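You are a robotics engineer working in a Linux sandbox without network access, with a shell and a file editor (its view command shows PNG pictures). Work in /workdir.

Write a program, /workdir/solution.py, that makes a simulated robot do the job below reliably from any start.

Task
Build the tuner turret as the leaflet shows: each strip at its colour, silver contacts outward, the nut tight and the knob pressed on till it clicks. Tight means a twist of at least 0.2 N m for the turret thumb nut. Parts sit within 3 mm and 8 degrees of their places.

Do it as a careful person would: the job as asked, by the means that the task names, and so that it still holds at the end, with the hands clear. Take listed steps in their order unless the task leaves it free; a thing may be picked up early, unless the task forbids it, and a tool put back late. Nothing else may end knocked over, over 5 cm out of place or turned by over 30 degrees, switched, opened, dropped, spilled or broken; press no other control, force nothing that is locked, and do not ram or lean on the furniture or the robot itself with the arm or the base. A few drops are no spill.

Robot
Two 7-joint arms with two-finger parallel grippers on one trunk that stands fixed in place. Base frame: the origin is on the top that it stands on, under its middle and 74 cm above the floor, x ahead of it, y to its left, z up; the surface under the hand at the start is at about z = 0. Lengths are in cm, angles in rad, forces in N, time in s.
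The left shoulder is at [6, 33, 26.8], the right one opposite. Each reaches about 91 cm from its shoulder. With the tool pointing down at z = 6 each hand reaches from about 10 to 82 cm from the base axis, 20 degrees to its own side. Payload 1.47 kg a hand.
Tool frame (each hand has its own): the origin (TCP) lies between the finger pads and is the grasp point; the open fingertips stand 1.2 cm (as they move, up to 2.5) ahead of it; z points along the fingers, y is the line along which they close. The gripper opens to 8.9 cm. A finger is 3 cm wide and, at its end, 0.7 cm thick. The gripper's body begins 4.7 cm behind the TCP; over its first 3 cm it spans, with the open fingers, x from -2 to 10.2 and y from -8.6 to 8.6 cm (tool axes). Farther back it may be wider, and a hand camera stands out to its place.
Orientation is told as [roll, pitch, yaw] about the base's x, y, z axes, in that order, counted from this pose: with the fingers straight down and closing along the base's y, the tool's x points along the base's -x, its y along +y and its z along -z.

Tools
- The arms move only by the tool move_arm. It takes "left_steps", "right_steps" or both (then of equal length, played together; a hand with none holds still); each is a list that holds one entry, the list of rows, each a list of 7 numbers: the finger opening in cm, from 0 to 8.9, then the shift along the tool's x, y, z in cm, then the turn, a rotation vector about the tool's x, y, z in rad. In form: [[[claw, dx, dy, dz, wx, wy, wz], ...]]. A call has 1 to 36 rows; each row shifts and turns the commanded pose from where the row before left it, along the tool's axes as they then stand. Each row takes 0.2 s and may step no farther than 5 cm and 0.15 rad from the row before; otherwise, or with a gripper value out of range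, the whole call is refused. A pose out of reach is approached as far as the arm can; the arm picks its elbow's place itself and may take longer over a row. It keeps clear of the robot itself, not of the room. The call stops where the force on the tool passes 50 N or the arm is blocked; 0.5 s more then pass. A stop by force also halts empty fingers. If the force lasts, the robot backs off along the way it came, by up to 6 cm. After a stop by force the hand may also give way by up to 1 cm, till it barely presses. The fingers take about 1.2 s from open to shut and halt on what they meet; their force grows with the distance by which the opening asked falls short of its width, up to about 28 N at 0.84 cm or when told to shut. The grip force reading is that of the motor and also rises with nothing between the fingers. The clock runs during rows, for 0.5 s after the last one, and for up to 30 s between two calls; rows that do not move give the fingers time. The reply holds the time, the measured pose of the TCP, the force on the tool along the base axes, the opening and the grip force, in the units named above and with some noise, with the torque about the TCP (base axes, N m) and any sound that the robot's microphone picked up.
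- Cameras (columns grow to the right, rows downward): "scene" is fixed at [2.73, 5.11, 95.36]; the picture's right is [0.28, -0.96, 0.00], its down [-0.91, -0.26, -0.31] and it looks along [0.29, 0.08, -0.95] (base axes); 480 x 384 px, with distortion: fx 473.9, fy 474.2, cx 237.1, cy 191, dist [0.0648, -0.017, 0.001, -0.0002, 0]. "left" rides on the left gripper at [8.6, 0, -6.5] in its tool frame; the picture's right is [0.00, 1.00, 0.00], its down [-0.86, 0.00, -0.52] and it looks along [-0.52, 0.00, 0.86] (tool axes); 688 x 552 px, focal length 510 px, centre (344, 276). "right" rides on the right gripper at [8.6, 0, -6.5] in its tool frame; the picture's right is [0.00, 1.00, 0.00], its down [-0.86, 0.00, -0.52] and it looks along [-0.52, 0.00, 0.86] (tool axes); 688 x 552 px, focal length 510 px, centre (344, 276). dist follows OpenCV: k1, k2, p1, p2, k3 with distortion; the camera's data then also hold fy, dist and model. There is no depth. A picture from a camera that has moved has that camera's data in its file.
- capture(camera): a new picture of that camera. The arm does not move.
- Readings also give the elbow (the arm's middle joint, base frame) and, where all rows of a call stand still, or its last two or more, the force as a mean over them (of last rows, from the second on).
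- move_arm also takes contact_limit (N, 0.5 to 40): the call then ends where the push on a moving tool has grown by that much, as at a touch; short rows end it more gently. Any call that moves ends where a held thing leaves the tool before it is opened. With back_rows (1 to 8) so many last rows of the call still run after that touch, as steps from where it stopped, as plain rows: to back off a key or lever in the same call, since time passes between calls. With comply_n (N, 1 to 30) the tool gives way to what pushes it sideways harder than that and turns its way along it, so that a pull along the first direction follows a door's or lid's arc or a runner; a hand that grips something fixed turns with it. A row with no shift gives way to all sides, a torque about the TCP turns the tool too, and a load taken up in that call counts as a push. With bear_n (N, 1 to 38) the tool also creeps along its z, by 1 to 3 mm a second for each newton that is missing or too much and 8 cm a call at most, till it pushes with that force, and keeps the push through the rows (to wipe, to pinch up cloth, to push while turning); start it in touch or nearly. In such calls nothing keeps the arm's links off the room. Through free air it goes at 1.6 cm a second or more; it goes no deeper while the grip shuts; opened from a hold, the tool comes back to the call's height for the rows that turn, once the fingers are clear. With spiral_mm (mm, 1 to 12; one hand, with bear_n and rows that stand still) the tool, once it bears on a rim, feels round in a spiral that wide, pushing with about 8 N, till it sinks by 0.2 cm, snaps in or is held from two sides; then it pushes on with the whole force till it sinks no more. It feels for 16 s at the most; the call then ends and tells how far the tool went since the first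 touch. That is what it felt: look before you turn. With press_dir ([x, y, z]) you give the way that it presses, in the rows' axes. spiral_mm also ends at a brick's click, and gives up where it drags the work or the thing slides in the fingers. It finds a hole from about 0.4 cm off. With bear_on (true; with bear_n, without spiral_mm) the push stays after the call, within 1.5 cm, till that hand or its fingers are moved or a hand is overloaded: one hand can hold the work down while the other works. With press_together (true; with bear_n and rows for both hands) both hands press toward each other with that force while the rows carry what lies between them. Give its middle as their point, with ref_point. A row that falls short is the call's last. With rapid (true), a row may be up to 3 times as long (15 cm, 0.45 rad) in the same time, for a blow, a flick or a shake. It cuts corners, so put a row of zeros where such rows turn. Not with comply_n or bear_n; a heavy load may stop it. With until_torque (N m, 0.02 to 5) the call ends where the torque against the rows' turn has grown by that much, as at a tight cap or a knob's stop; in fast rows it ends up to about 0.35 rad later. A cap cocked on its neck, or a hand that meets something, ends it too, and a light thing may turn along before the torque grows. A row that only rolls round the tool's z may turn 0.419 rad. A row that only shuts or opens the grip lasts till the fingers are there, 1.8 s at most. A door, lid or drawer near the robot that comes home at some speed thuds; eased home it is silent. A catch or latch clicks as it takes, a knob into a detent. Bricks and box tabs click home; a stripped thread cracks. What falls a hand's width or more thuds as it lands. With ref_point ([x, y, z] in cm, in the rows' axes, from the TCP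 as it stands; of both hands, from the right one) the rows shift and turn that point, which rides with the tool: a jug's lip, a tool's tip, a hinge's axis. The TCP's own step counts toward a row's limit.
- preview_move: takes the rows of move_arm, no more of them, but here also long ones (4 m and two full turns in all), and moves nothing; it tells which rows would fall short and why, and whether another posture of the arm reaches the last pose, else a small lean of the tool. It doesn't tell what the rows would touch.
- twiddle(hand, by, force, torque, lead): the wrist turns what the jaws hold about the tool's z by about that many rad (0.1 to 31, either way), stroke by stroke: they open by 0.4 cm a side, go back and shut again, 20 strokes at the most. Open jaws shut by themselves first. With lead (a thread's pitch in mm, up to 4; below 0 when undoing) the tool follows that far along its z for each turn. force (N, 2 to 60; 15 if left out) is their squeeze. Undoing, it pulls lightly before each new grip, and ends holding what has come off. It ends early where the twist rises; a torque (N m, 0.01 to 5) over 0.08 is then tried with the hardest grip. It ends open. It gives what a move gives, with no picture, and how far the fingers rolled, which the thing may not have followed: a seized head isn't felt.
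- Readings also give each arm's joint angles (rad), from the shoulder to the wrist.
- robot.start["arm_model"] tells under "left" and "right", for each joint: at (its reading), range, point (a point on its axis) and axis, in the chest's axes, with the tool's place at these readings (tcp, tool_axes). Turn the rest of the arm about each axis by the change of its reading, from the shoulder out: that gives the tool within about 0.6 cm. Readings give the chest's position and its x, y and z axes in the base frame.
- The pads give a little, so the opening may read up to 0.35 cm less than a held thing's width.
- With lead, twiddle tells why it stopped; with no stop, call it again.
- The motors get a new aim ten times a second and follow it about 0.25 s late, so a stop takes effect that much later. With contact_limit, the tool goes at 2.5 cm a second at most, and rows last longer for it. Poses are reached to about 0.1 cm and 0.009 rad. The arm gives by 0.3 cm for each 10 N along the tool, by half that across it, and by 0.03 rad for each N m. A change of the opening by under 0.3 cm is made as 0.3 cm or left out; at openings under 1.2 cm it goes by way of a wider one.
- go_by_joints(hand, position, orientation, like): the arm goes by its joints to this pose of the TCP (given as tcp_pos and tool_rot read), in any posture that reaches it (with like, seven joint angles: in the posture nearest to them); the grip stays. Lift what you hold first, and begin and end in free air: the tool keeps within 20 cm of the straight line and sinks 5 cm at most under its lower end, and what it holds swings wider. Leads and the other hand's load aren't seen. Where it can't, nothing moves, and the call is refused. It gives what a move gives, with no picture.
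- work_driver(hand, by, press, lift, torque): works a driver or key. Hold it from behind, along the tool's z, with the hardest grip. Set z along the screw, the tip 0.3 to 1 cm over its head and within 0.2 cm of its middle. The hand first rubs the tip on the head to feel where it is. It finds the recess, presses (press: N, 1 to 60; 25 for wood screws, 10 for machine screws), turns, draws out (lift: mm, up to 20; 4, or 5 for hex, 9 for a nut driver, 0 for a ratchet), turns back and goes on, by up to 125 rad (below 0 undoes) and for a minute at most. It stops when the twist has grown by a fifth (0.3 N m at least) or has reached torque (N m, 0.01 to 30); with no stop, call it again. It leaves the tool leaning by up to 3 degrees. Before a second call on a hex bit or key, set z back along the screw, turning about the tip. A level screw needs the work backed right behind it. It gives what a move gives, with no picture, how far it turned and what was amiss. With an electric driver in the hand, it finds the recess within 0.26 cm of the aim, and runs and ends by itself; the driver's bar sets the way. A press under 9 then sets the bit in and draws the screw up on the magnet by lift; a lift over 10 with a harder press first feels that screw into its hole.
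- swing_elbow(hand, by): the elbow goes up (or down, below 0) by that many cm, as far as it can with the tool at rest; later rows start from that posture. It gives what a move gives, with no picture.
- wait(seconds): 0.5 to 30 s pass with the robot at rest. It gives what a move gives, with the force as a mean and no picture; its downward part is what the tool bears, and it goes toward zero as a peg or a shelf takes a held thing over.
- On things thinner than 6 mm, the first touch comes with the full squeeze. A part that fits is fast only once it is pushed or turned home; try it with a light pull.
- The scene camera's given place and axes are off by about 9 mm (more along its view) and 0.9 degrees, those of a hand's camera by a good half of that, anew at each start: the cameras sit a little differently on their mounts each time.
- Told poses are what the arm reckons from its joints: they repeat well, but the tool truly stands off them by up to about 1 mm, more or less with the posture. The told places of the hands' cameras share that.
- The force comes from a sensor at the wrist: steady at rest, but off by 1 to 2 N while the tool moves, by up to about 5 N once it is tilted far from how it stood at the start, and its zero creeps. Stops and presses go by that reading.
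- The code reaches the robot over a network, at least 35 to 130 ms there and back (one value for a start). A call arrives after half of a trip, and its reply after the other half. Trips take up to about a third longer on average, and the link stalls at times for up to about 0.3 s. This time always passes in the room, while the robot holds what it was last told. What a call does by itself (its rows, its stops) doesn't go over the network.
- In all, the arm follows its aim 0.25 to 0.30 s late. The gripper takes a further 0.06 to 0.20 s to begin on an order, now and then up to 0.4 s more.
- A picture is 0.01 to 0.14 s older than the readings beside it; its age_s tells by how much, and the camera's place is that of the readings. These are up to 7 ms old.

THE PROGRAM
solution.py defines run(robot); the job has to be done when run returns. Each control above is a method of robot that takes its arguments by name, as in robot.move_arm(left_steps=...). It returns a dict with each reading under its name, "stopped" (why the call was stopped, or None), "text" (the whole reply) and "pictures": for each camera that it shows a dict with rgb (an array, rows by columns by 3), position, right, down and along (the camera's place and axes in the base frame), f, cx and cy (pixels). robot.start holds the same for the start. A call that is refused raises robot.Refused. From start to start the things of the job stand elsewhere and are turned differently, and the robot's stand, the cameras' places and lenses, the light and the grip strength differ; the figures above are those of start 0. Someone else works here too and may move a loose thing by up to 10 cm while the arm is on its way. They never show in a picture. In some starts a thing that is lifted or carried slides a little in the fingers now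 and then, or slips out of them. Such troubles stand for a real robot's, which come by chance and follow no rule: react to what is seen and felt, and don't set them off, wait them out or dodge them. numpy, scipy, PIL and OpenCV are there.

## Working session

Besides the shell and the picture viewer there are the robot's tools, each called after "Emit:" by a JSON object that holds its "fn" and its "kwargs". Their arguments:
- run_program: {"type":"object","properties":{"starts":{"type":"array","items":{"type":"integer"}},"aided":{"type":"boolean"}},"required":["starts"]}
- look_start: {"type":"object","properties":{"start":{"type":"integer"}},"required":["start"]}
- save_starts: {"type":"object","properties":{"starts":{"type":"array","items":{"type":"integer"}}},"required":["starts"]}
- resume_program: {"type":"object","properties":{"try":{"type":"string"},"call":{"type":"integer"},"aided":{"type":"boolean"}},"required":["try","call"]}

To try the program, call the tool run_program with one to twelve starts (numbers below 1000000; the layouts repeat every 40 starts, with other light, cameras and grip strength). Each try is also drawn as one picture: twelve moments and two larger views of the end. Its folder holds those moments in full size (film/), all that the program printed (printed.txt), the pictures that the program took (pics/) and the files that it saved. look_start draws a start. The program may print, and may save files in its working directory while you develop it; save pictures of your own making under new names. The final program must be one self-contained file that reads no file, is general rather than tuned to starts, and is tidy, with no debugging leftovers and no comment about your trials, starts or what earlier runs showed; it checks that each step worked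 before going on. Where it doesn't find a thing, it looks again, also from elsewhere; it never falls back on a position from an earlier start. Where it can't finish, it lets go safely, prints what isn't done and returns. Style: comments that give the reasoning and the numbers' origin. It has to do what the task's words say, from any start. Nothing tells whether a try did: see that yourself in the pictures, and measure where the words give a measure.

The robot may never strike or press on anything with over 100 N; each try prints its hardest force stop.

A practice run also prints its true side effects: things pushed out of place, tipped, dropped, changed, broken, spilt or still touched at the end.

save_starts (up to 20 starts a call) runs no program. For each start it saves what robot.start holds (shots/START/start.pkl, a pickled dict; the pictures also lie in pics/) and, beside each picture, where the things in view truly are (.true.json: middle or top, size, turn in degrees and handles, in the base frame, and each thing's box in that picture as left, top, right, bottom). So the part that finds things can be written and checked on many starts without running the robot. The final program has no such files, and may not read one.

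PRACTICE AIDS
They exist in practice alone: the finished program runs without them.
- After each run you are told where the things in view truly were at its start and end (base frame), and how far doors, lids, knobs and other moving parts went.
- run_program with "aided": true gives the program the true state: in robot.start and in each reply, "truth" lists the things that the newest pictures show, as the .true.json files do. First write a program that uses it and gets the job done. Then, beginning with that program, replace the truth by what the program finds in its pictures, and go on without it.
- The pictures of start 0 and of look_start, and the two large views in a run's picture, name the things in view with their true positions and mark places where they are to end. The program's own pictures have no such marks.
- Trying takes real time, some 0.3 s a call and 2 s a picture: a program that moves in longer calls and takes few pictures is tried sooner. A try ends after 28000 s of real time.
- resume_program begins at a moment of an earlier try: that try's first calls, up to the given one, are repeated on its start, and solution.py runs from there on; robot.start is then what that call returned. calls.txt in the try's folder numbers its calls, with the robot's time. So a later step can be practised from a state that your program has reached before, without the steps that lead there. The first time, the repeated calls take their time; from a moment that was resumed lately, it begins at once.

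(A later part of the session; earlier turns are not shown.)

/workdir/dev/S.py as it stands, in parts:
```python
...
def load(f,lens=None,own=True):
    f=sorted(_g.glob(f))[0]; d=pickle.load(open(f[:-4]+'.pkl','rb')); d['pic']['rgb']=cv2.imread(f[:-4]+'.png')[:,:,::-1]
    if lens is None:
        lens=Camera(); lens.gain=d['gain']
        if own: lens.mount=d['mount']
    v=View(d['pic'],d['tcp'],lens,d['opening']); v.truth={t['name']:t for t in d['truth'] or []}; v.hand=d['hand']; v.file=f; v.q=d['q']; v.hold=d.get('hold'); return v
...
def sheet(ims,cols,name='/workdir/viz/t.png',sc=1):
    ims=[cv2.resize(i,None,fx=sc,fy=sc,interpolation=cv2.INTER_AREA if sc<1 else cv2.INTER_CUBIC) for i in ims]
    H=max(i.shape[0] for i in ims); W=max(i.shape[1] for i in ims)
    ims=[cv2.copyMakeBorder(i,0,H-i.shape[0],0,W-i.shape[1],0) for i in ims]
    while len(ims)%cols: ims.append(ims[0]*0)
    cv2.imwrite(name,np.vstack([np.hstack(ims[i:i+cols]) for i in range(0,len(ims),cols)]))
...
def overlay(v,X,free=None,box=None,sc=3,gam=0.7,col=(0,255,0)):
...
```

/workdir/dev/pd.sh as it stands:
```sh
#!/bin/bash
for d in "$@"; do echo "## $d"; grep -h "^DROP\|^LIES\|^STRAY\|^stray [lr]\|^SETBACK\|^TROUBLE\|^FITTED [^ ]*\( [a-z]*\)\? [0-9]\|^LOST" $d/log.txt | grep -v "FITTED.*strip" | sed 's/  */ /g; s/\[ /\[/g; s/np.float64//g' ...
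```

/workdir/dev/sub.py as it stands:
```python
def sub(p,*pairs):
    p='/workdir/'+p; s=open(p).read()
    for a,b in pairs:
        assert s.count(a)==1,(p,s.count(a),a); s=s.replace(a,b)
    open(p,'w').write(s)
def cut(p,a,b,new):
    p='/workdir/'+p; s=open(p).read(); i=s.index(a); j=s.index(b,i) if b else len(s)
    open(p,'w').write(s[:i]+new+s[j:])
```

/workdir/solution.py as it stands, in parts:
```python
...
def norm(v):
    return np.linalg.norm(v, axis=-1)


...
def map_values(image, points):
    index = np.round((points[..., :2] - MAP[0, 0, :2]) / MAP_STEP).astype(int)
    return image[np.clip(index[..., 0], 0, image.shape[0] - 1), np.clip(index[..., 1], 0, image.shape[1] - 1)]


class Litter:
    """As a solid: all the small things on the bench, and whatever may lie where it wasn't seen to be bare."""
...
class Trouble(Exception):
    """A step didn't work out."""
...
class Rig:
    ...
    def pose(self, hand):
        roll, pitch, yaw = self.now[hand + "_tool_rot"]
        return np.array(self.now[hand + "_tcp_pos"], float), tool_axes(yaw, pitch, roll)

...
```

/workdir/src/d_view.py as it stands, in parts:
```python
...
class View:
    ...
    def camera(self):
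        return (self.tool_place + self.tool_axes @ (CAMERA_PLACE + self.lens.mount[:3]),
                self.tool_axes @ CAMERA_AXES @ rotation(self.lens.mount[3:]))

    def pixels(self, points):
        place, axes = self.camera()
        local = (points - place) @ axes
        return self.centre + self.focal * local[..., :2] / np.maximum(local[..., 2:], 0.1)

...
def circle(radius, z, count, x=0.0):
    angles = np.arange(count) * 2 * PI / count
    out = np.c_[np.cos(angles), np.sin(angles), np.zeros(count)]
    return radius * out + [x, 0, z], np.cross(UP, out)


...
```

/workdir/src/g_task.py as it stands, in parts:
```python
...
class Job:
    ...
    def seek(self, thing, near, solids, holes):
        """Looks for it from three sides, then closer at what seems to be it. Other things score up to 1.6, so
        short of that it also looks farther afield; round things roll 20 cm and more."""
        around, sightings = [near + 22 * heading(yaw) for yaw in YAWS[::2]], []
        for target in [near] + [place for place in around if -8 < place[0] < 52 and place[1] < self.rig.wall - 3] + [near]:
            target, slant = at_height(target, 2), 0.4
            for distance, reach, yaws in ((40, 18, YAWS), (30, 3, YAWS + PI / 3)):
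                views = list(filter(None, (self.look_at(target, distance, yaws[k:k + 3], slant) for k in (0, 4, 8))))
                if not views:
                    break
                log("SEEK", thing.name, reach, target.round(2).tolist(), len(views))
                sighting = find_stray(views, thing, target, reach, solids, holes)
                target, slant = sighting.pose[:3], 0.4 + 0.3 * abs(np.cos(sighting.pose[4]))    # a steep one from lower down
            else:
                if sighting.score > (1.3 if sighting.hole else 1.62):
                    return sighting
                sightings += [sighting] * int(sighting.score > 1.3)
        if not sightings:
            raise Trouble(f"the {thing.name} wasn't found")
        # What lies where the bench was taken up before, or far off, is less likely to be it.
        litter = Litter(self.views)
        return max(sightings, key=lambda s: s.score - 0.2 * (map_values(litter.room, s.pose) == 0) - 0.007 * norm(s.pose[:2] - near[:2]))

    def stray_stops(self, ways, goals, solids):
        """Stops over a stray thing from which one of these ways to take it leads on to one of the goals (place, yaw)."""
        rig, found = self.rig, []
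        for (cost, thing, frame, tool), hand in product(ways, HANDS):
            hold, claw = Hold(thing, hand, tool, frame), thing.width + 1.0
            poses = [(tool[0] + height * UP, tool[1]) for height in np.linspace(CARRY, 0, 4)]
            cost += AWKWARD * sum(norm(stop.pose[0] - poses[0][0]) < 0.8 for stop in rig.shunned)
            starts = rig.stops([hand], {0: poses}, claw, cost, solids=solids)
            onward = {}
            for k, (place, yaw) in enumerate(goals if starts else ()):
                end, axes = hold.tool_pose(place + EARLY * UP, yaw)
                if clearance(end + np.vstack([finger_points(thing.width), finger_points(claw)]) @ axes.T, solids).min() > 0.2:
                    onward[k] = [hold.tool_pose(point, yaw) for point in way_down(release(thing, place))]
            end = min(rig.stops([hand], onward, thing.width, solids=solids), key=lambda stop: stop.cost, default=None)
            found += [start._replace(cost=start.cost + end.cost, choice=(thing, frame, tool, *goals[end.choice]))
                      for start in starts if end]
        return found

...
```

View /workdir/runs/042_start152/film.png

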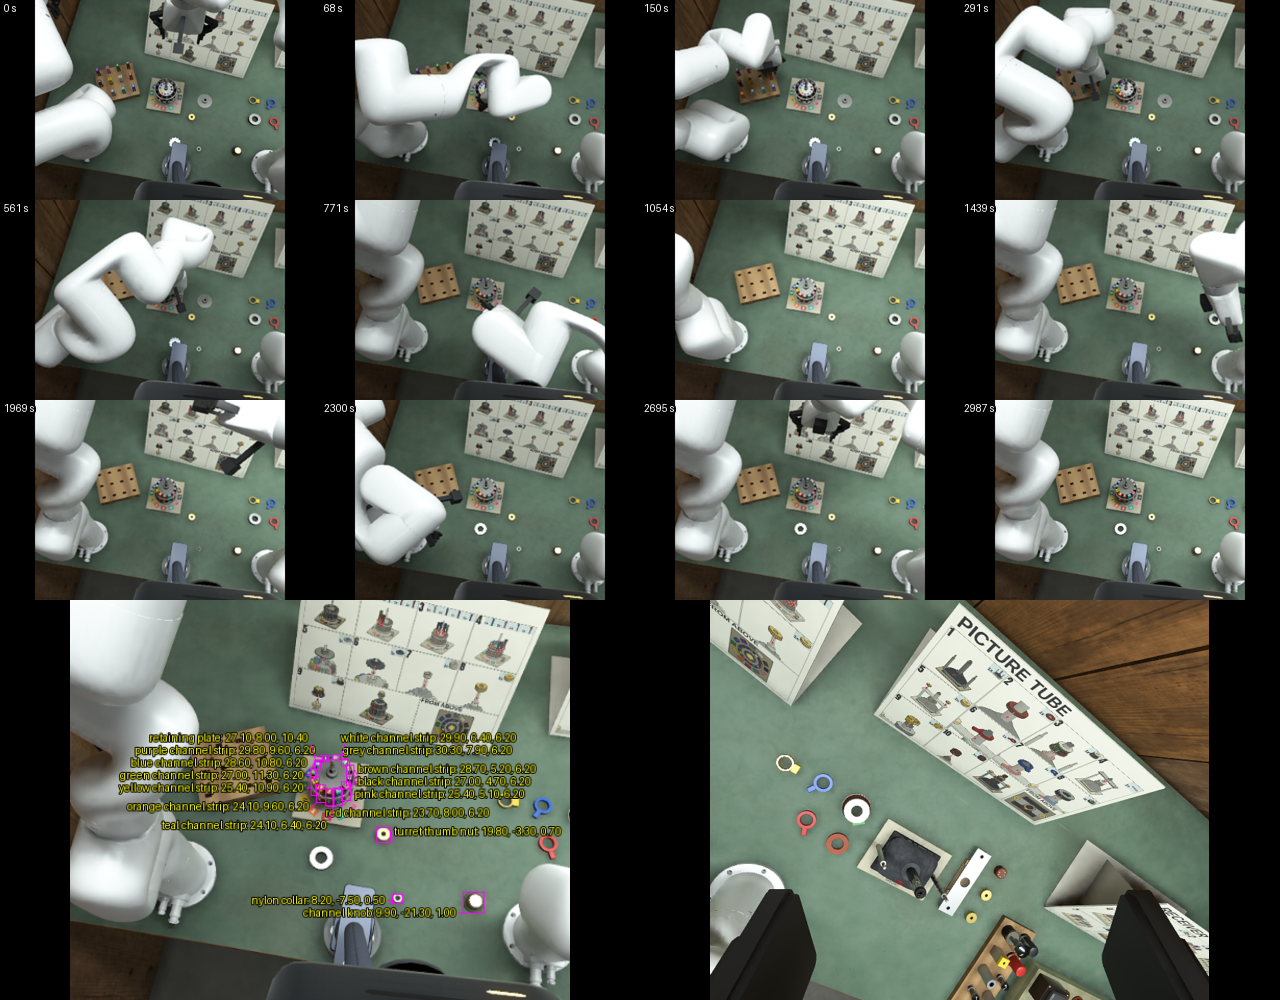

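```bash
cd /workdir; cat /tmp/t.py; python /tmp/t.py runs/042_start152 star | head -20; for f in runs/03[1-9]*/log.txt runs/04*/log.txt; do grep -B14 "SETBACK the fingers missed" $f | grep "^take\|SETBACK\|TRUTH\|^  move_arm" | awk -v f=$f '/^take/{t=$0} /TRUTH/{e=$0} /move_arm/{m=$0} /SETBACK/{print f, t; print "     ", e; print "     ", m}' ; done | sed 's/np.float64//g' | cut -c1-170
```

```text
import pickle,glob,sys,os
last=None
for f in sorted(glob.glob(sys.argv[1]+'/v*.pkl'),key=lambda f:int(os.path.basename(f)[1:].split('_')[0])):
    d=pickle.load(open(f,'rb'))
    for t in d['truth'] or []:
        if sys.argv[2] in t['name']:
            k=(t['centre'],t['yaw'],t['tilt'])
            if last is None or max(abs(a-b) for a,b in zip(k[0],last[0]))>0.25: print(os.path.basename(f),t['name'],k)
            last=k
v001_right_survey.pkl detent star ([9.0, 1.5, 0.6], 124.0, 0)
v067_right_star.pkl detent star ([0.8, 1.1, 0.6], 121.0, 0)
runs/031_start54/log.txt take knob right ((5.235987755982989), 0.0) [ 17.15 -16.98   0.  ]
      
        move_arm right t=958.0 p=[17.17, -16.92, 3.17] F=[-0.3, -0.3, 0.2] o=0.0  
runs/031_start83/log.txt take detent star right ((3.665191429188092), 0.0) [36.66 -5.48  0.  ]
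      TRUTH detent star lying err [ 0.   -0.03  0.  ] tilt 0 dyaw -6.0
        move_arm right t=619.3 p=[36.6, -5.56, 2.93] F=[0.4, 0.0, -0.4] o=0.0  
runs/031_start88/log.txt take nylon collar right ((1.5707963267948966), 0.0) [33.17 -2.64  0.  ]
      TRUTH nylon collar lying err [-0.07  0.11  0.  ] tilt 0 dyaw 10.0
        move_arm right t=690.8 p=[33.09, -2.56, 2.69] F=[-0.7, 0.1, -0.1] o=0.0  
runs/032_start41/log.txt take pink strip right ((3.4669800838968934), 0.0) [32.17 28.53  0.5 ]
      TRUTH pink channel strip lying err [-0.08  0.07  0.  ] tilt 0 dyaw 0.4
        move_arm right t=1671.5 p=[32.24, 28.4, 8.76] F=[0.1, 0.0, 0.0] o=6.8  
runs/032_start43/log.txt take pink strip left ((1.5707963267948966), 0.0) [35.2  6.2  0. ]
      TRUTH pink channel strip lying err [-0.02  1.04 -3.  ] tilt 86 dyaw 1.0
        move_arm left t=934.6 p=[35.25, 6.22, 8.28] F=[-0.1, -0.4, 0.2] o=0.0  
runs/032_start44/log.txt take teal strip right ((3.665191429188092), 0.0) [29.4  5.   0. ]
      TRUTH teal channel strip lying err [-1.55 -1.   -3.  ] tilt 86 dyaw 0.0
        move_arm right t=1784.2 p=[29.17, 5.02, 8.22] F=[0.0, -0.2, -0.4] o=0.0  
runs/032_start45/log.txt take green strip left ((3.653058649521797), 0.0) [30.    9.47  2.8 ]
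      TRUTH green channel strip lying err [ 0.29 18.01 -0.8 ] tilt 16 dyaw -4.3
        move_arm left t=951.8 p=[29.93, 9.36, 11.07] F=[0.1, 0.4, 0.4] o=0.0  
runs/032_start45/log.txt take green strip left ((3.653058649521797), 0.0) [29.98  9.46  2.8 ]
      TRUTH green channel strip lying err [ 0.3  17.99 -0.8 ] tilt 16 dyaw -4.3
        move_arm left t=1022.4 p=[29.93, 9.43, 11.07] F=[0.1, 0.7, 0.2] o=0.0  
runs/032_start45/log.txt take green strip left ((3.653058649521797), 0.0) [29.97  9.52  2.8 ]
      TRUTH green channel strip lying err [ 0.26 17.99 -0.8 ] tilt 16 dyaw -4.3
        move_arm left t=1140.9 p=[29.98, 9.44, 11.09] F=[0.8, 0.6, 0.1] o=0.0  
runs/032_start45/log.txt take green strip left ((3.653058649521797), 0.0) [30.    9.44  2.8 ]
      TRUTH green channel strip lying err [ 0.28 18.03 -0.8 ] tilt 16 dyaw -4.3
        move_arm left t=1260.7 p=[29.96, 9.37, 11.07] F=[0.7, 0.4, 0.3] o=0.0  
runs/032_start45/log.txt take green strip left ((3.653058649521797), 0.0) [30.01  9.47  2.8 ]
      TRUTH green channel strip lying err [ 0.28 18.   -0.8 ] tilt 16 dyaw -4.3
        move_arm left t=1379.1 p=[29.94, 9.41, 11.05] F=[0.7, 0.5, 0.1] o=0.0  
runs/036_start48/log.txt take nylon collar right ((1.5707963267948966), 0.0) [38.63 -8.11  0.  ]
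      TRUTH nylon collar lying err [-0.   -0.09  0.2 ] tilt 90 dyaw -4.0
        move_arm right t=940.3 p=[38.73, -7.88, 2.84] F=[0.6, -0.2, 1.0] o=1.0  
runs/036_start48/log.txt take nylon collar right ((1.5707963267948966), 0.0) [38.77 -7.84  0.  ]
      TRUTH nylon collar lying err [-0.04 -0.11  0.2 ] tilt 90 dyaw -0.0
        move_arm right t=963.0 p=[38.79, -7.82, 2.81] F=[0.7, -0.2, 0.9] o=1.0  
runs/036_start48/log.txt take nylon collar right ((1.5707963267948966), 0.0) [38.82 -7.85  0.  ]
      TRUTH nylon collar lying err [-0.02 -0.07  0.2 ] tilt 90 dyaw -0.0
        move_arm right t=984.2 p=[38.88, -7.85, 2.8] F=[0.2, -0.6, 1.1] o=1.0  
runs/036_start48/log.txt take nylon collar right ((1.5707963267948966), 0.0) [38.92 -7.89  0.  ]
      TRUTH nylon collar lying err [-0.05 -0.06  0.2 ] tilt 90 dyaw -0.0
        move_arm right t=1007.3 p=[38.92, -7.79, 2.66] F=[0.2, -0.3, 1.1] o=1.0  
runs/036_start48/log.txt take nylon collar right ((1.5707963267948966), 0.0) [38.97 -7.87  0.  ]
      TRUTH nylon collar lying err [-0.05 -0.09  0.2 ] tilt 90 dyaw -0.0
        move_arm right t=1028.7 p=[38.94, -7.82, 2.69] F=[0.1, -0.2, 1.2] o=1.0  
runs/036_start48/log.txt take nylon collar right ((1.5707963267948966), 0.0) [39.   -7.87  0.  ]
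      TRUTH nylon collar lying err [ 0.03 -0.03  0.2 ] tilt 90 dyaw -0.0
        move_arm right t=1050.4 p=[38.98, -7.81, 2.73] F=[0.0, -0.6, 1.1] o=1.0  
runs/036_start48/log.txt take nylon collar right ((1.5707963267948966), 0.0) [38.99 -7.9   0.  ]
      TRUTH nylon collar lying err [ 0.   -0.03  0.2 ] tilt 90 dyaw -0.0
        move_arm right t=1071.5 p=[39.05, -7.89, 2.72] F=[0.4, -0.3, 0.9] o=1.0  
runs/036_start50/log.txt take thumb nut right ((4.1887902047863905), -0.3) [10.48  1.7   0.  ]
      TRUTH turret thumb nut lying err [-0.13 -0.35  0.  ] tilt 180 dyaw 11.0
        move_arm right t=887.9 p=[10.56, 2.02, 3.37] F=[0.1, 1.1, 0.7] o=0.0  
runs/036_start56/log.txt take knob right ((5.759586531581287), 0.0) [ 19.28 -19.98   0.  ]
      
        move_arm right t=1467.8 p=[19.11, -19.96, 3.18] F=[-0.1, 0.6, -0.3] o=0.0  
runs/036_start56/log.txt take knob right ((3.141592653589793), -0.17) [ 9.5  -4.84  0.  ]
      
        move_arm right t=1554.1 p=[8.96, -4.88, 3.49] F=[0.2, 0.9, -0.4] o=3.49  
runs/036_start56/log.txt take knob right ((3.141592653589793), -0.17) [ 9.7  -4.44  0.  ]
      
        move_arm right t=1612.8 p=[8.95, -4.88, 3.45] F=[0.1, 1.2, -0.1] o=3.49  
runs/036_start56/log.txt take knob right ((3.141592653589793), -0.17) [ 9.9  -4.57  0.  ]
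      
        move_arm right t=1651.0 p=[8.95, -4.84, 3.45] F=[0.0, 1.0, -0.5] o=3.49  
runs/036_start56/log.txt take knob right ((3.141592653589793), -0.17) [ 9.89 -4.51  0.  ]
      
        move_arm right t=1687.2 p=[9.03, -4.76, 3.42] F=[-0.2, 1.1, -0.4] o=3.49  
runs/036_start56/log.txt take knob right ((3.141592653589793), -0.17) [ 9.89 -4.45  0.  ]
      
        move_arm right t=1723.1 p=[9.01, -4.76, 3.4] F=[-0.1, 1.2, -0.3] o=3.49  
runs/036_start58/log.txt take nylon collar right ((2.0943951023931953), 0.0) [39.93 -4.57  0.  ]
      TRUTH nylon collar lying err [-0.07  0.2   0.  ] tilt 0 dyaw -12.0
        move_arm right t=903.0 p=[39.89, -4.66, 2.71] F=[-0.9, 0.3, -1.1] o=0.0  
runs/036_start89/log.txt take detent star right ((5.235987755982989), 0.0) [40.47 -8.71  0.  ]
      TRUTH detent star lying err [-0.02  0.04  0.  ] tilt 0 dyaw -3.0
        move_arm right t=665.7 p=[40.53, -9.04, 2.89] F=[-0.2, 0.4, 0.1] o=0.0  
runs/038_start100/log.txt take retaining plate right ((1.0471975511965976), 0.0) [ 29.64 -17.36   0.  ]
      TRUTH retaining plate lying err [0.03 0.12 0.  ] tilt 0 dyaw -5.0
        move_arm right t=578.5 p=[29.58, -17.49, 2.95] F=[-0.2, -0.4, 0.1] o=0.0  
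runs/038_start107/log.txt take detent star left ((3.141592653589793), 0.0) [17.98 -9.65  0.  ]
      TRUTH detent star lying err [-0.12 -0.04  0.  ] tilt 0 dyaw -1.0
        move_arm left t=577.5 p=[18.02, -9.69, 2.85] F=[0.2, 0.0, -0.4] o=0.0  
runs/038_start108/log.txt take detent star right ((5.759586531581287), 0.0) [ 38.14 -21.2    0.  ]
      TRUTH detent star lying err [-0.01 -0.06  0.  ] tilt 0 dyaw 10.0
        move_arm right t=611.6 p=[38.11, -21.16, 2.88] F=[-0.3, 0.5, -0.2] o=0.0  
runs/039_start116/log.txt take nylon collar left ((3.665191429188092), 0.0) [27.36 -5.54  0.  ]
      TRUTH nylon collar lying err [-0.05 -0.09  0.  ] tilt 0 dyaw 8.0
        move_arm left t=1043.0 p=[27.42, -5.4, 2.73] F=[0.1, 0.4, -0.9] o=0.0  
runs/039_start117/log.txt take retaining plate left ((3.141592653589793), 0.0) [22.53 19.34  0.  ]
      TRUTH retaining plate lying err [-0.08  0.03  0.  ] tilt 0 dyaw -8.0
        move_arm left t=560.9 p=[22.45, 19.35, 2.94] F=[0.3, 0.1, 0.1] o=0.0  
runs/040_start123/log.txt take thumb nut right ((5.235987755982989), 0.0) [ 22.45 -14.01   0.  ]
      TRUTH turret thumb nut lying err [0.02 0.   0.  ] tilt 0 dyaw 5.0
        move_arm right t=759.2 p=[22.42, -14.07, 3.0] F=[0.5, -0.3, 0.2] o=0.0  
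runs/040_start128/log.txt take retaining plate right ((2.6179938779914944), 0.0) [ 37.57 -14.43   0.  ]
      TRUTH retaining plate lying err [-0.12  0.03  0.  ] tilt 0 dyaw 12.0
        move_arm right t=567.9 p=[37.66, -14.36, 2.92] F=[-0.5, 0.0, -0.2] o=0.0  
runs/042_start151/log.txt take detent star right ((0.0), 0.0) [20.28 -5.09  0.  ]
      TRUTH detent star lying err [0.05 0.06 0.  ] tilt 0 dyaw -5.0
        move_arm right t=630.3 p=[20.16, -5.14, 2.96] F=[0.2, -0.3, 0.5] o=0.0  
runs/042_start152/log.txt take detent star right ((3.141592653589793), -0.45) [9.05 1.46 0.  ]
      TRUTH detent star lying err [-0.07  0.06  0.  ] tilt 0 dyaw 4.0
        move_arm right t=709.5 p=[9.33, 1.43, 3.35] F=[-2.1, 1.8, -1.0] o=0.0  
runs/042_start163/log.txt take retaining plate right ((2.6179938779914944), 0.0) [ 33.94 -16.78   0.  ]
      TRUTH retaining plate lying err [-0.15  0.09  0.  ] tilt 0 dyaw 15.0
        move_arm right t=572.5 p=[34.01, -16.91, 2.95] F=[0.3, 0.0, 0.1] o=0.0  
```

```bash
cd /workdir; cat > /tmp/a.py <<'EOF'
exec(open('/workdir/dev/S.py').read())
ims=[]
for f in sorted(_g.glob('runs/042_start152/v*star.pkl'),key=lambda f:int(f.split('/v')[1].split('_')[0]))[:40]:
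    v=load(f)
    t=v.truth.get('detent star')
    if t and t['centre'][0]<5:
        print(f,t,v.camera()[0])
        P=circle(2.2,0.25,24)[0]+[0.8,1.1,0]
        px=v.pixels(P); c=px.mean(0)
        ims.append(overlay(v,P[::3],box=(c[0],c[1],110),sc=2))
sheet(ims[:12],3)
EOF
python /tmp/a.py | cut -c1-250
```

```text
runs/042_start152/v067_right_star.pkl {'name': 'detent star', 'centre': [0.8, 1.1, 0.6], 'size': [4.3, 4.3, 1.2], 'yaw': 121.0, 'tilt': 0, 'foot_top_z': [0.0, 1.2]} [28.29  1.52 22.34]
runs/042_start152/v068_right_star.pkl {'name': 'detent star', 'centre': [0.8, 1.1, 0.6], 'size': [4.3, 4.3, 1.2], 'yaw': 121.0, 'tilt': 0, 'foot_top_z': [0.0, 1.2]} [ 9.24 -9.45 34.21]
runs/042_start152/v069_right_star.pkl {'name': 'detent star', 'centre': [0.8, 1.1, 0.6], 'size': [4.3, 4.3, 1.2], 'yaw': 121.0, 'tilt': 0, 'foot_top_z': [0.0, 1.2]} [14.64 -7.92 34.19]
runs/042_start152/v070_right_star.pkl {'name': 'detent star', 'centre': [0.8, 1.1, 0.6], 'size': [4.3, 4.3, 1.2], 'yaw': 121.0, 'tilt': 0, 'foot_top_z': [0.0, 1.2]} [14.42 10.94 34.19]
runs/042_start152/v071_right_star.pkl {'name': 'detent star', 'centre': [0.8, 1.1, 0.6], 'size': [4.3, 4.3, 1.2], 'yaw': 121.0, 'tilt': 0, 'foot_top_z': [0.0, 1.2]} [26.9  16.72 38.54]
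runs/042_start152/v072_right_star.pkl {'name': 'detent star', 'centre': [0.8, 1.1, 0.6], 'size': [4.3, 4.3, 1.2], 'yaw': 121.0, 'tilt': 0, 'foot_top_z': [0.0, 1.2]} [ 30.85 -19.14  38.59]
runs/042_start152/v073_left_star.pkl {'name': 'detent star', 'centre': [0.8, 1.1, 0.6], 'size': [4.3, 4.3, 1.2], 'yaw': 121.0, 'tilt': 0, 'foot_top_z': [0.0, 1.2]} [32.24 29.7  38.19]
runs/042_start152/v074_right_star.pkl {'name': 'detent star', 'centre': [0.8, 1.1, 0.6], 'size': [4.3, 4.3, 1.2], 'yaw': 121.0, 'tilt': 0, 'foot_top_z': [0.0, 1.2]} [14.91  2.81 38.68]
runs/042_start152/v075_right_star.pkl {'name': 'detent star', 'centre': [0.8, 1.1, 0.6], 'size': [4.3, 4.3, 1.2], 'yaw': 121.0, 'tilt': 0, 'foot_top_z': [0.0, 1.2]} [ 14.83 -19.09  38.62]
runs/042_start152/v076_left_star.pkl {'name': 'detent star', 'centre': [0.8, 1.1, 0.6], 'size': [4.3, 4.3, 1.2], 'yaw': 121.0, 'tilt': 0, 'foot_top_z': [0.0, 1.2]} [10.57 21.72 38.45]
runs/042_start152/v077_left_star.pkl {'name': 'detent star', 'centre': [0.8, 1.1, 0.6], 'size': [4.3, 4.3, 1.2], 'yaw': 121.0, 'tilt': 0, 'foot_top_z': [0.0, 1.2]} [38.12 18.01 38.14]
runs/042_start152/v078_left_star.pkl {'name': 'detent star', 'centre': [0.8, 1.1, 0.6], 'size': [4.3, 4.3, 1.2], 'yaw': 121.0, 'tilt': 0, 'foot_top_z': [0.0, 1.2]} [ 48.26 -14.26  38.2 ]
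runs/042_start152/v079_left_star.pkl {'name': 'detent star', 'centre': [0.8, 1.1, 0.6], 'size': [4.3, 4.3, 1.2], 'yaw': 121.0, 'tilt': 0, 'foot_top_z': [0.0, 1.2]} [32.99 38.7  38.23]
runs/042_start152/v080_left_star.pkl {'name': 'detent star', 'centre': [0.8, 1.1, 0.6], 'size': [4.3, 4.3, 1.2], 'yaw': 121.0, 'tilt': 0, 'foot_top_z': [0.0, 1.2]} [  0.9  -11.86  38.31]
runs/042_start152/v081_left_star.pkl {'name': 'detent star', 'centre': [0.8, 1.1, 0.6], 'size': [4.3, 4.3, 1.2], 'yaw': 121.0, 'tilt': 0, 'foot_top_z': [0.0, 1.2]} [ 16.87 -12.35  38.21]
runs/042_start152/v082_left_star.pkl {'name': 'detent star', 'centre': [0.8, 1.1, 0.6], 'size': [4.3, 4.3, 1.2], 'yaw': 121.0, 'tilt': 0, 'foot_top_z': [0.0, 1.2]} [ 1.26 15.18 38.22]
runs/042_start152/v083_left_star.pkl {'name': 'detent star', 'centre': [0.8, 1.1, 0.6], 'size': [4.3, 4.3, 1.2], 'yaw': 121.0, 'tilt': 0, 'foot_top_z': [0.0, 1.2]} [13.07 -9.57 36.48]
runs/042_start152/v084_left_star.pkl {'name': 'detent star', 'centre': [0.8, 1.1, 0.6], 'size': [4.3, 4.3, 1.2], 'yaw': 121.0, 'tilt': 0, 'foot_top_z': [0.0, 1.2]} [19.6   1.58 36.48]
runs/042_start152/v085_left_star.pkl {'name': 'detent star', 'centre': [0.8, 1.1, 0.6], 'size': [4.3, 4.3, 1.2], 'yaw': 121.0, 'tilt': 0, 'foot_top_z': [0.0, 1.2]} [ 0.07 12.63 36.51]
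runs/042_start152/v086_left_star.pkl {'name': 'detent star', 'centre': [0.8, 1.1, 0.6], 'size': [4.3, 4.3, 1.2], 'yaw': 121.0, 'tilt': 0, 'foot_top_z': [0.0, 1.2]} [ 23.02 -12.13  38.23]
runs/042_start152/v087_left_star.pkl {'name': 'detent star', 'centre': [0.8, 1.1, 0.6], 'size': [4.3, 4.3, 1.2], 'yaw': 121.0, 'tilt': 0, 'foot_top_z': [0.0, 1.2]} [ 38.87 -12.3   38.23]
runs/042_start152/v088_left_star.pkl {'name': 'detent star', 'centre': [0.8, 1.1, 0.6], 'size': [4.3, 4.3, 1.2], 'yaw': 121.0, 'tilt': 0, 'foot_top_z': [0.0, 1.2]} [39.1  15.07 38.2 ]
runs/042_start152/v089_left_star.pkl {'name': 'detent star', 'centre': [0.8, 1.1, 0.6], 'size': [4.3, 4.3, 1.2], 'yaw': 121.0, 'tilt': 0, 'foot_top_z': [0.0, 1.2]} [26.14 -2.72 30.41]
runs/042_start152/v090_left_star.pkl {'name': 'detent star', 'centre': [0.8, 1.1, 0.6], 'size': [4.3, 4.3, 1.2], 'yaw': 121.0, 'tilt': 0, 'foot_top_z': [0.0, 1.2]} [38.28 17.78 30.4 ]
runs/042_start152/v091_left_star.pkl {'name': 'detent star', 'centre': [0.8, 1.1, 0.6], 'size': [4.3, 4.3, 1.2], 'yaw': 121.0, 'tilt': 0, 'foot_top_z': [0.0, 1.2]} [26.4  17.91 30.4 ]
runs/042_start152/v092_left_star.pkl {'name': 'detent star', 'centre': [0.8, 1.1, 0.6], 'size': [4.3, 4.3, 1.2], 'yaw': 121.0, 'tilt': 0, 'foot_top_z': [0.0, 1.2]} [12.    6.83 38.29]
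runs/042_start152/v093_left_star.pkl {'name': 'detent star', 'centre': [0.8, 1.1, 0.6], 'size': [4.3, 4.3, 1.2], 'yaw': 121.0, 'tilt': 0, 'foot_top_z': [0.0, 1.2]} [27.86  6.79 38.28]
runs/042_start152/v094_left_star.pkl {'name': 'detent star', 'centre': [0.8, 1.1, 0.6], 'size': [4.3, 4.3, 1.2], 'yaw': 121.0, 'tilt': 0, 'foot_top_z': [0.0, 1.2]} [28.1  34.13 38.24]
runs/042_start152/v095_left_star.pkl {'name': 'detent star', 'centre': [0.8, 1.1, 0.6], 'size': [4.3, 4.3, 1.2], 'yaw': 121.0, 'tilt': 0, 'foot_top_z': [0.0, 1.2]} [27.06 -3.77 37.66]
runs/042_start152/v096_left_star.pkl {'name': 'detent star', 'centre': [0.8, 1.1, 0.6], 'size': [4.3, 4.3, 1.2], 'yaw': 121.0, 'tilt': 0, 'foot_top_z': [0.0, 1.2]} [34.03 20.97 37.63]
runs/042_start152/v097_left_star.pkl {'name': 'detent star', 'centre': [0.8, 1.1, 0.6], 'size': [4.3, 4.3, 1.2], 'yaw': 121.0, 'tilt': 0, 'foot_top_z': [0.0, 1.2]} [20.67 21.07 37.62]
runs/042_start152/v098_left_star.pkl {'name': 'detent star', 'centre': [0.8, 1.1, 0.6], 'size': [4.3, 4.3, 1.2], 'yaw': 121.0, 'tilt': 0, 'foot_top_z': [0.0, 1.2]} [-9.91  6.88 38.24]
runs/042_start152/v099_left_star.pkl {'name': 'detent star', 'centre': [0.8, 1.1, 0.6], 'size': [4.3, 4.3, 1.2], 'yaw': 121.0, 'tilt': 0, 'foot_top_z': [0.0, 1.2]} [ 5.91  6.7  38.25]
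runs/042_start152/v100_left_star.pkl {'name': 'detent star', 'centre': [0.8, 1.1, 0.6], 'size': [4.3, 4.3, 1.2], 'yaw': 121.0, 'tilt': 0, 'foot_top_z': [0.0, 1.2]} [-10.1   33.64  38.43]
runs/042_start152/v101_right_star.pkl {'name': 'detent star', 'centre': [0.8, 1.1, 0.6], 'size': [4.3, 4.3, 1.2], 'yaw': 121.0, 'tilt': 0, 'foot_top_z': [0.0, 1.2]} [-17.74 -17.7   38.63]
runs/042_start152/v102_right_star.pkl {'name': 'detent star', 'centre': [0.8, 1.1, 0.6], 'size': [4.3, 4.3, 1.2], 'yaw': 121.0, 'tilt': 0, 'foot_top_z': [0.0, 1.2]} [ 13.89 -17.41  38.66]
runs/042_start152/v103_right_star.pkl {'name': 'detent star', 'centre': [0.8, 1.1, 0.6], 'size': [4.3, 4.3, 1.2], 'yaw': 121.0, 'tilt': 0, 'foot_top_z': [0.0, 1.2]} [ 5.88 -3.77 38.64]
runs/042_start152/v104_right_star.pkl {'name': 'detent star', 'centre': [0.8, 1.1, 0.6], 'size': [4.3, 4.3, 1.2], 'yaw': 121.0, 'tilt': 0, 'foot_top_z': [0.0, 1.2]} [  4.25 -17.66  38.67]
```

View /workdir/viz/t.png

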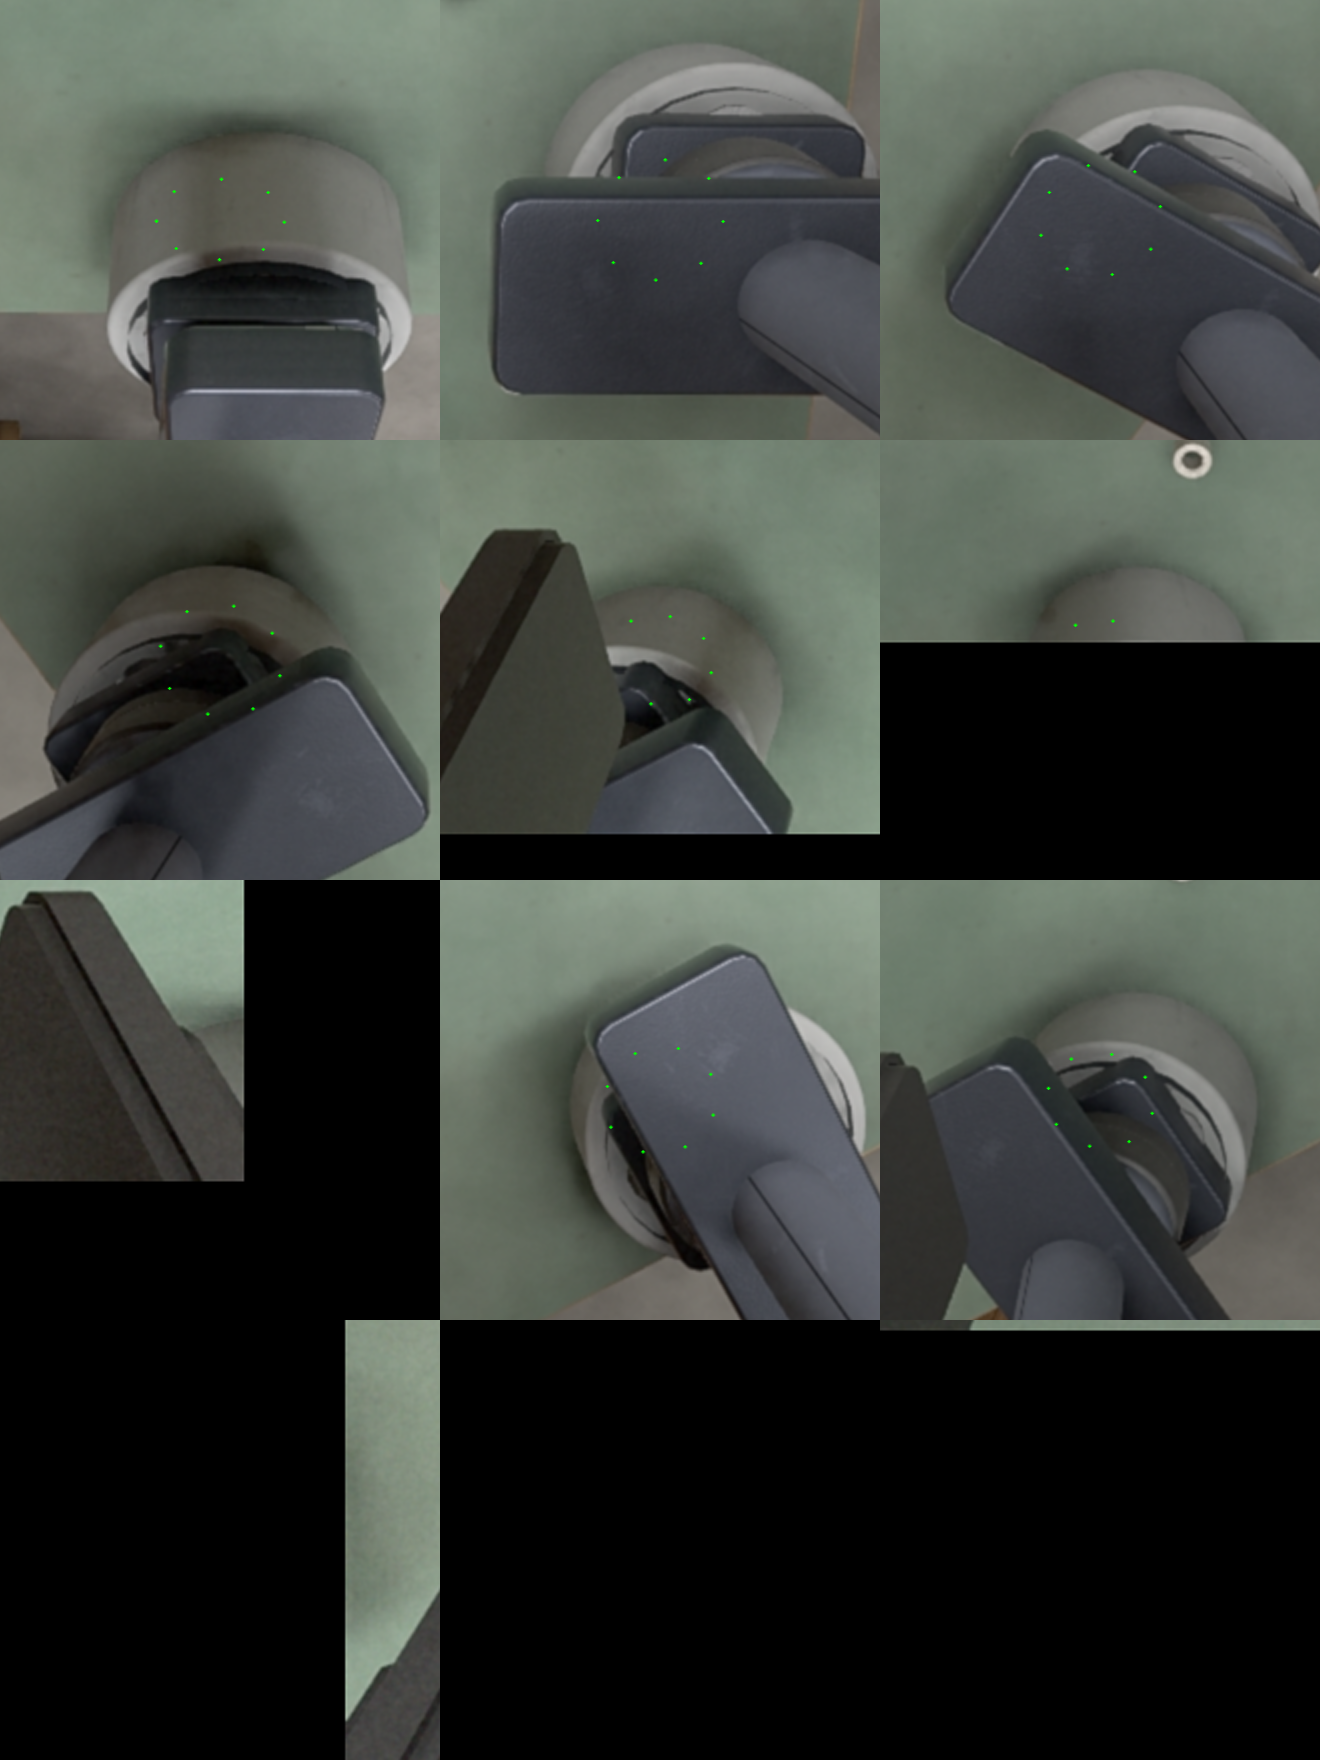

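```bash
cd /workdir; for a in "042_start151 star" "042_start163 plate" "040_start128 plate" "040_start123 nut" "039_start117 plate" "039_start116 collar" "038_start108 star" "038_start107 star" "038_start100 plate" "036_start89 star" "036_start58 collar" "031_start83 star"; do set -- $a; echo $1; python /tmp/t.py runs/$1 $2 | head -2 | cut -c1-120; done
```

```text
042_start151
v001_right_survey.pkl detent star ([20.3, -5.1, 0.6], 145.0, 0)
v058_right_star.pkl detent star ([15.5, 3.3, 0.6], 145.0, 0)
042_start163
v001_right_survey.pkl retaining plate ([33.9, -16.8, 0.7], 45.0, 0)
v055_right_plate.pkl retaining plate ([27.7, -16.8, 0.7], 46.0, 0)
040_start128
v001_right_survey.pkl retaining plate ([37.6, -14.3, 0.7], 162.0, 0)
v055_right_plate.pkl retaining plate ([42.3, -10.1, 0.7], 162.0, 0)
040_start123
v001_right_survey.pkl turret thumb nut ([22.4, -14.1, 0.7], -145.0, 0)
v066_right_nut.pkl turret thumb nut ([24.0, -23.4, 0.7], -137.0, 0)
039_start117
v001_right_survey.pkl retaining plate ([22.4, 19.4, 0.7], -98.0, 0)
v055_left_plate.pkl retaining plate ([14.7, 16.8, 0.7], -97.0, 0)
039_start116
v001_right_survey.pkl nylon collar ([32.7, -9.7, 0.5], 85.0, 0)
v083_right_dropcollar.pkl nylon collar ([31.9, -13.6, 0.7], 174.0, 90)
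038_start108
v001_right_survey.pkl detent star ([38.1, -21.2, 0.6], -170.0, 0)
v057_right_star.pkl detent star ([35.8, -29.9, 0.6], 180.0, 0)
038_start107
v001_right_survey.pkl detent star ([17.9, -9.7, 0.6], 179.0, 0)
v057_left_star.pkl detent star ([20.5, -5.2, 0.6], 176.0, 0)
038_start100
v001_right_survey.pkl retaining plate ([29.6, -17.4, 0.7], -5.0, 0)
v054_right_plate.pkl retaining plate ([38.0, -15.4, 0.7], -5.0, 0)
036_start89
v001_right_survey.pkl detent star ([40.5, -9.0, 0.6], 177.0, 0)
v061_right_star.pkl detent star ([36.7, -15.4, 0.6], 178.0, 0)
036_start58
v001_right_survey.pkl nylon collar ([39.8, -4.4, 0.5], -132.0, 0)
v098_right_collar.pkl nylon collar ([46.0, -3.7, 0.5], -131.0, 0)
031_start83
v001_right_survey.pkl detent star ([36.6, -5.6, 0.6], -156.0, 0)
v057_right_star.pkl detent star ([39.1, 1.9, 0.6], -157.0, 0)
```

```bash
cd /workdir; sed -n '/===== detent/,$p' runs/042_start152/log.txt | grep "STRAY\|^stray [lr]\|SETBACK\|search\|LOST\|^part\|^take" | sed 's/np.float64//g' | cut -c1-200;  sed -n '/===== detent/,$p' runs/042_start152/log.txt | grep -A1 "SEEK detent star 3" | grep "stray tries" | cut -c1-80
```

```text
take detent star right ((3.141592653589793), -0.45) [9.05 1.46 0.  ]
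part detent star [9.06 1.43] 1.0 0.58
part detent star [9.07 1.44] 0.74 0.76
SETBACK the fingers missed the detent star 
search detent star ((0.10079921483993531), array([  9.8 , -21.51,   0.  ]))
STRAY detent star score 1.59 side 0 hole False [ 23.09 -27.     0.6    0.03   0.  ] err [ 22.29 -28.1    0.  ] tilt 0 0
take detent star left ((2.6179938779914944), 0.0) [ 23.09 -27.     0.  ]
part detent star [ 23.03 -27.06] -0.22 0.22
SETBACK the detent star isn't where it was 
search detent star ((0.3502497560295943), array([ 10.09, -21.46,   0.  ]))
STRAY detent star score 1.39 side 0 hole False [ 23.17 -27.05   1.44  -0.59  -0.24] err [ 22.37 -28.15   0.84] tilt -14 0
stray left lay 4.3 0.5 [ 23.26 -27.11   2.52] [0.   0.   2.56] [13.4  8.   0. ] 4.19
LOST in move_arm 1646.6 stopped in row 6 (left hand): the held thing left the tool; the commanded pose is now the measured one ['heard: thud']
SETBACK stray the detent star slipped out of the fingers [ 23.52 -27.27  18.59]
STRAY detent star score 1.38 side 0 hole False [ 23.32 -27.01   1.61  -0.61  -0.21] err [ 22.52 -28.11   1.01] tilt -12 0
stray left lay 4.3 0.5 [ 23.4  -27.07   2.69] [0.   0.   2.53] [13.4  8.   0. ] 4.19
STRAY detent star score 1.44 side 0 hole False [13.21  7.57  0.6   0.26  0.  ] err [12.41  6.47  0.  ] tilt 0 0
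take detent star right ((5.759586531581287), 0.0) [13.21  7.57  0.  ]
part detent star [12.99  8.11] -0.13 0.19
SETBACK the detent star isn't where it was 
search detent star ((0.10062838792800904), array([  9.82, -21.51,   0.  ]))
stray tries [(0.1, 0, [27.4, 7.96, 11.6, 0.0, 0.0], True)]
stray tries [(0.92, 0, [26.76, 7.91, 11.6, 0.0, 0.0], True), (0.74, 0, [31.31, 1
stray tries [(0.96, 0, [26.62, 8.33, 11.6, 0.0, 0.0], True)]
stray tries [(1.59, 0, [23.09, -27.0, 0.6, 0.03, 0.0], False), (1.39, 0, [23.3, 
stray tries [(1.09, 0, [21.91, -28.16, 2.0, 3.91, 1.57], False), (1.07, 0, [22.8
stray tries [(1.04, 0, [49.96, -37.51, 2.0, 0.04, 1.57], False), (1.0, 0, [50.09
stray tries [(1.35, 0, [23.08, -27.02, 1.33, 0.43, 0.36], False), (1.34, 0, [23.
stray tries [(1.39, 0, [23.17, -27.05, 1.44, -0.59, -0.24], False), (1.35, 0, [2
stray tries [(1.28, 0, [-0.11, -33.45, 1.8, -0.33, 3.14], False), (1.22, 0, [-0.
stray tries [(1.38, 0, [23.16, -26.96, 1.66, -0.69, -0.21], False), (1.31, 0, [2
stray tries [(1.18, 0, [47.99, -40.14, 2.0, 0.03, 1.57], False), (1.15, 0, [47.0
stray tries [(1.36, 0, [23.16, -26.94, 1.66, -0.61, -0.23], False), (1.3, 0, [23
stray tries [(1.38, 0, [23.32, -27.01, 1.61, -0.61, -0.21], False), (1.37, 0, [2
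stray tries [(1.02, 0, [49.92, -37.52, 2.0, 0.03, 1.57], False), (0.95, 0, [50.8
stray tries [(1.36, 0, [23.24, -27.13, 1.38, -0.96, -0.05], False), (1.31, 0, [2
stray tries [(1.41, 0, [23.62, -26.33, 0.6, -1.15, 3.14], False), (1.35, 0, [23.
stray tries [(1.28, 0, [-1.44, -31.81, 2.0, 1.68, 1.57], False), (1.24, 0, [-2.0
stray tries [(1.38, 0, [23.62, -26.38, 0.6, -0.95, 3.14], False), (1.37, 0, [23.
stray tries [(1.38, 0, [47.65, -40.49, 2.0, 3.61, 1.57], False), (1.36, 0, [48.2
stray tries [(1.39, 0, [23.52, -26.3, 0.6, -1.04, 3.14], False), (1.38, 0, [23.3
stray tries [(1.44, 0, [13.21, 7.57, 0.6, 0.26, 0.0], False), (1.17, 0, [12.55, 
stray tries [(0.95, 0, [30.15, 9.65, 12.18, 1.07, 1.68], False), (0.93, 0, [29.7
stray tries [(1.26, 0, [13.15, 7.67, 0.6, 0.13, 0.0], False), (1.12, 0, [13.17, 
stray tries [(0.73, 0, [5.54, -0.99, 10.05, -0.31, 3.18], False), (0.69, 0, [5.5
stray tries [(1.15, 0, [27.51, 2.6, 3.4, 2.43, 1.57], False), (1.14, 0, [27.68, 
stray tries [(1.42, 0, [13.23, 7.57, 0.6, 0.48, 0.0], False), (1.19, 0, [12.67, 
stray tries [(1.14, 0, [13.45, 7.38, 1.83, -0.17, 0.33], False), (1.07, 0, [14.1
stray tries [(0.89, 0, [27.2, 7.56, 11.6, 0.0, 0.0], True)]
stray tries [(1.19, 0, [13.48, 7.69, 1.66, -0.56, 0.26], False), (1.1, 0, [13.95
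stray tries [(0.1, 0, [27.49, 7.96, 11.6, 0.0, 0.0], True)]
stray tries [(1.02, 0, [12.97, 7.92, 1.09, 0.08, 0.17], False), (1.0, 0, [13.65,
stray tries [(1.29, 0, [13.13, 7.73, 1.27, -0.29, 0.23], False), (1.13, 0, [13.7
```

```bash
cd /workdir; cat > /tmp/e.py <<'EOF'
exec(open('/workdir/dev/sub.py').read())
cut('src/g_task.py','''        if not sightings:
            raise Trouble(f"the {thing.name} wasn't found")''','    def stray_stops','''        # What lies where the bench was taken up before is less likely to be it, and far to the right it is the neighbours'.
        taken = Litter(self.views).room == 0
        sightings = [s for s in sightings if s.pose[1] > self.drum[1] - 30 or not map_values(taken, s.pose)]
        if not sightings:
            raise Trouble(f"the {thing.name} wasn't found")
        return max(sightings, key=lambda s: s.score - 0.2 * map_values(taken, s.pose) - 0.007 * norm(s.pose[:2] - near[:2]))

''')
EOF
python /tmp/e.py; python dev/build.py dev/hooks.py; python -c "import ast;ast.parse(open('solution.py').read())"; cat dev/rep.sh
```

```text
#!/bin/bash
# short report of runs
for d in "$@"; do echo "## $d $(cat $d/printed.txt | cut -c1-300 | tail -4)"; 
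grep -h "SETBACK\|SLID\|LOST\|^refused\|no route\|stopped.*blocked\|^search\|^leg.*off \(0\.[3-9]\|[1-9]\)\|^lift \(0\.[3-9]\|[1-9]\)" $d/log.txt | grep -v "^search.*\(1\.0\|0\.[89]\)[0-9]*), arr" | cut -c1-200 | head -${N:-14}
echo "spirals $(grep -c spiral_mm $d/log.txt) legs $(grep -c '^leg' $d/log.txt) twiddles $(grep -c twiddle $d/log.txt) firm $(grep until_torque $d/log.txt | grep -c stopped)/$(grep -c until_torque $d/log.txt) snap $(grep -c snap $d/log.txt) thud $(grep -c thud $d/log.txt)"; done
```

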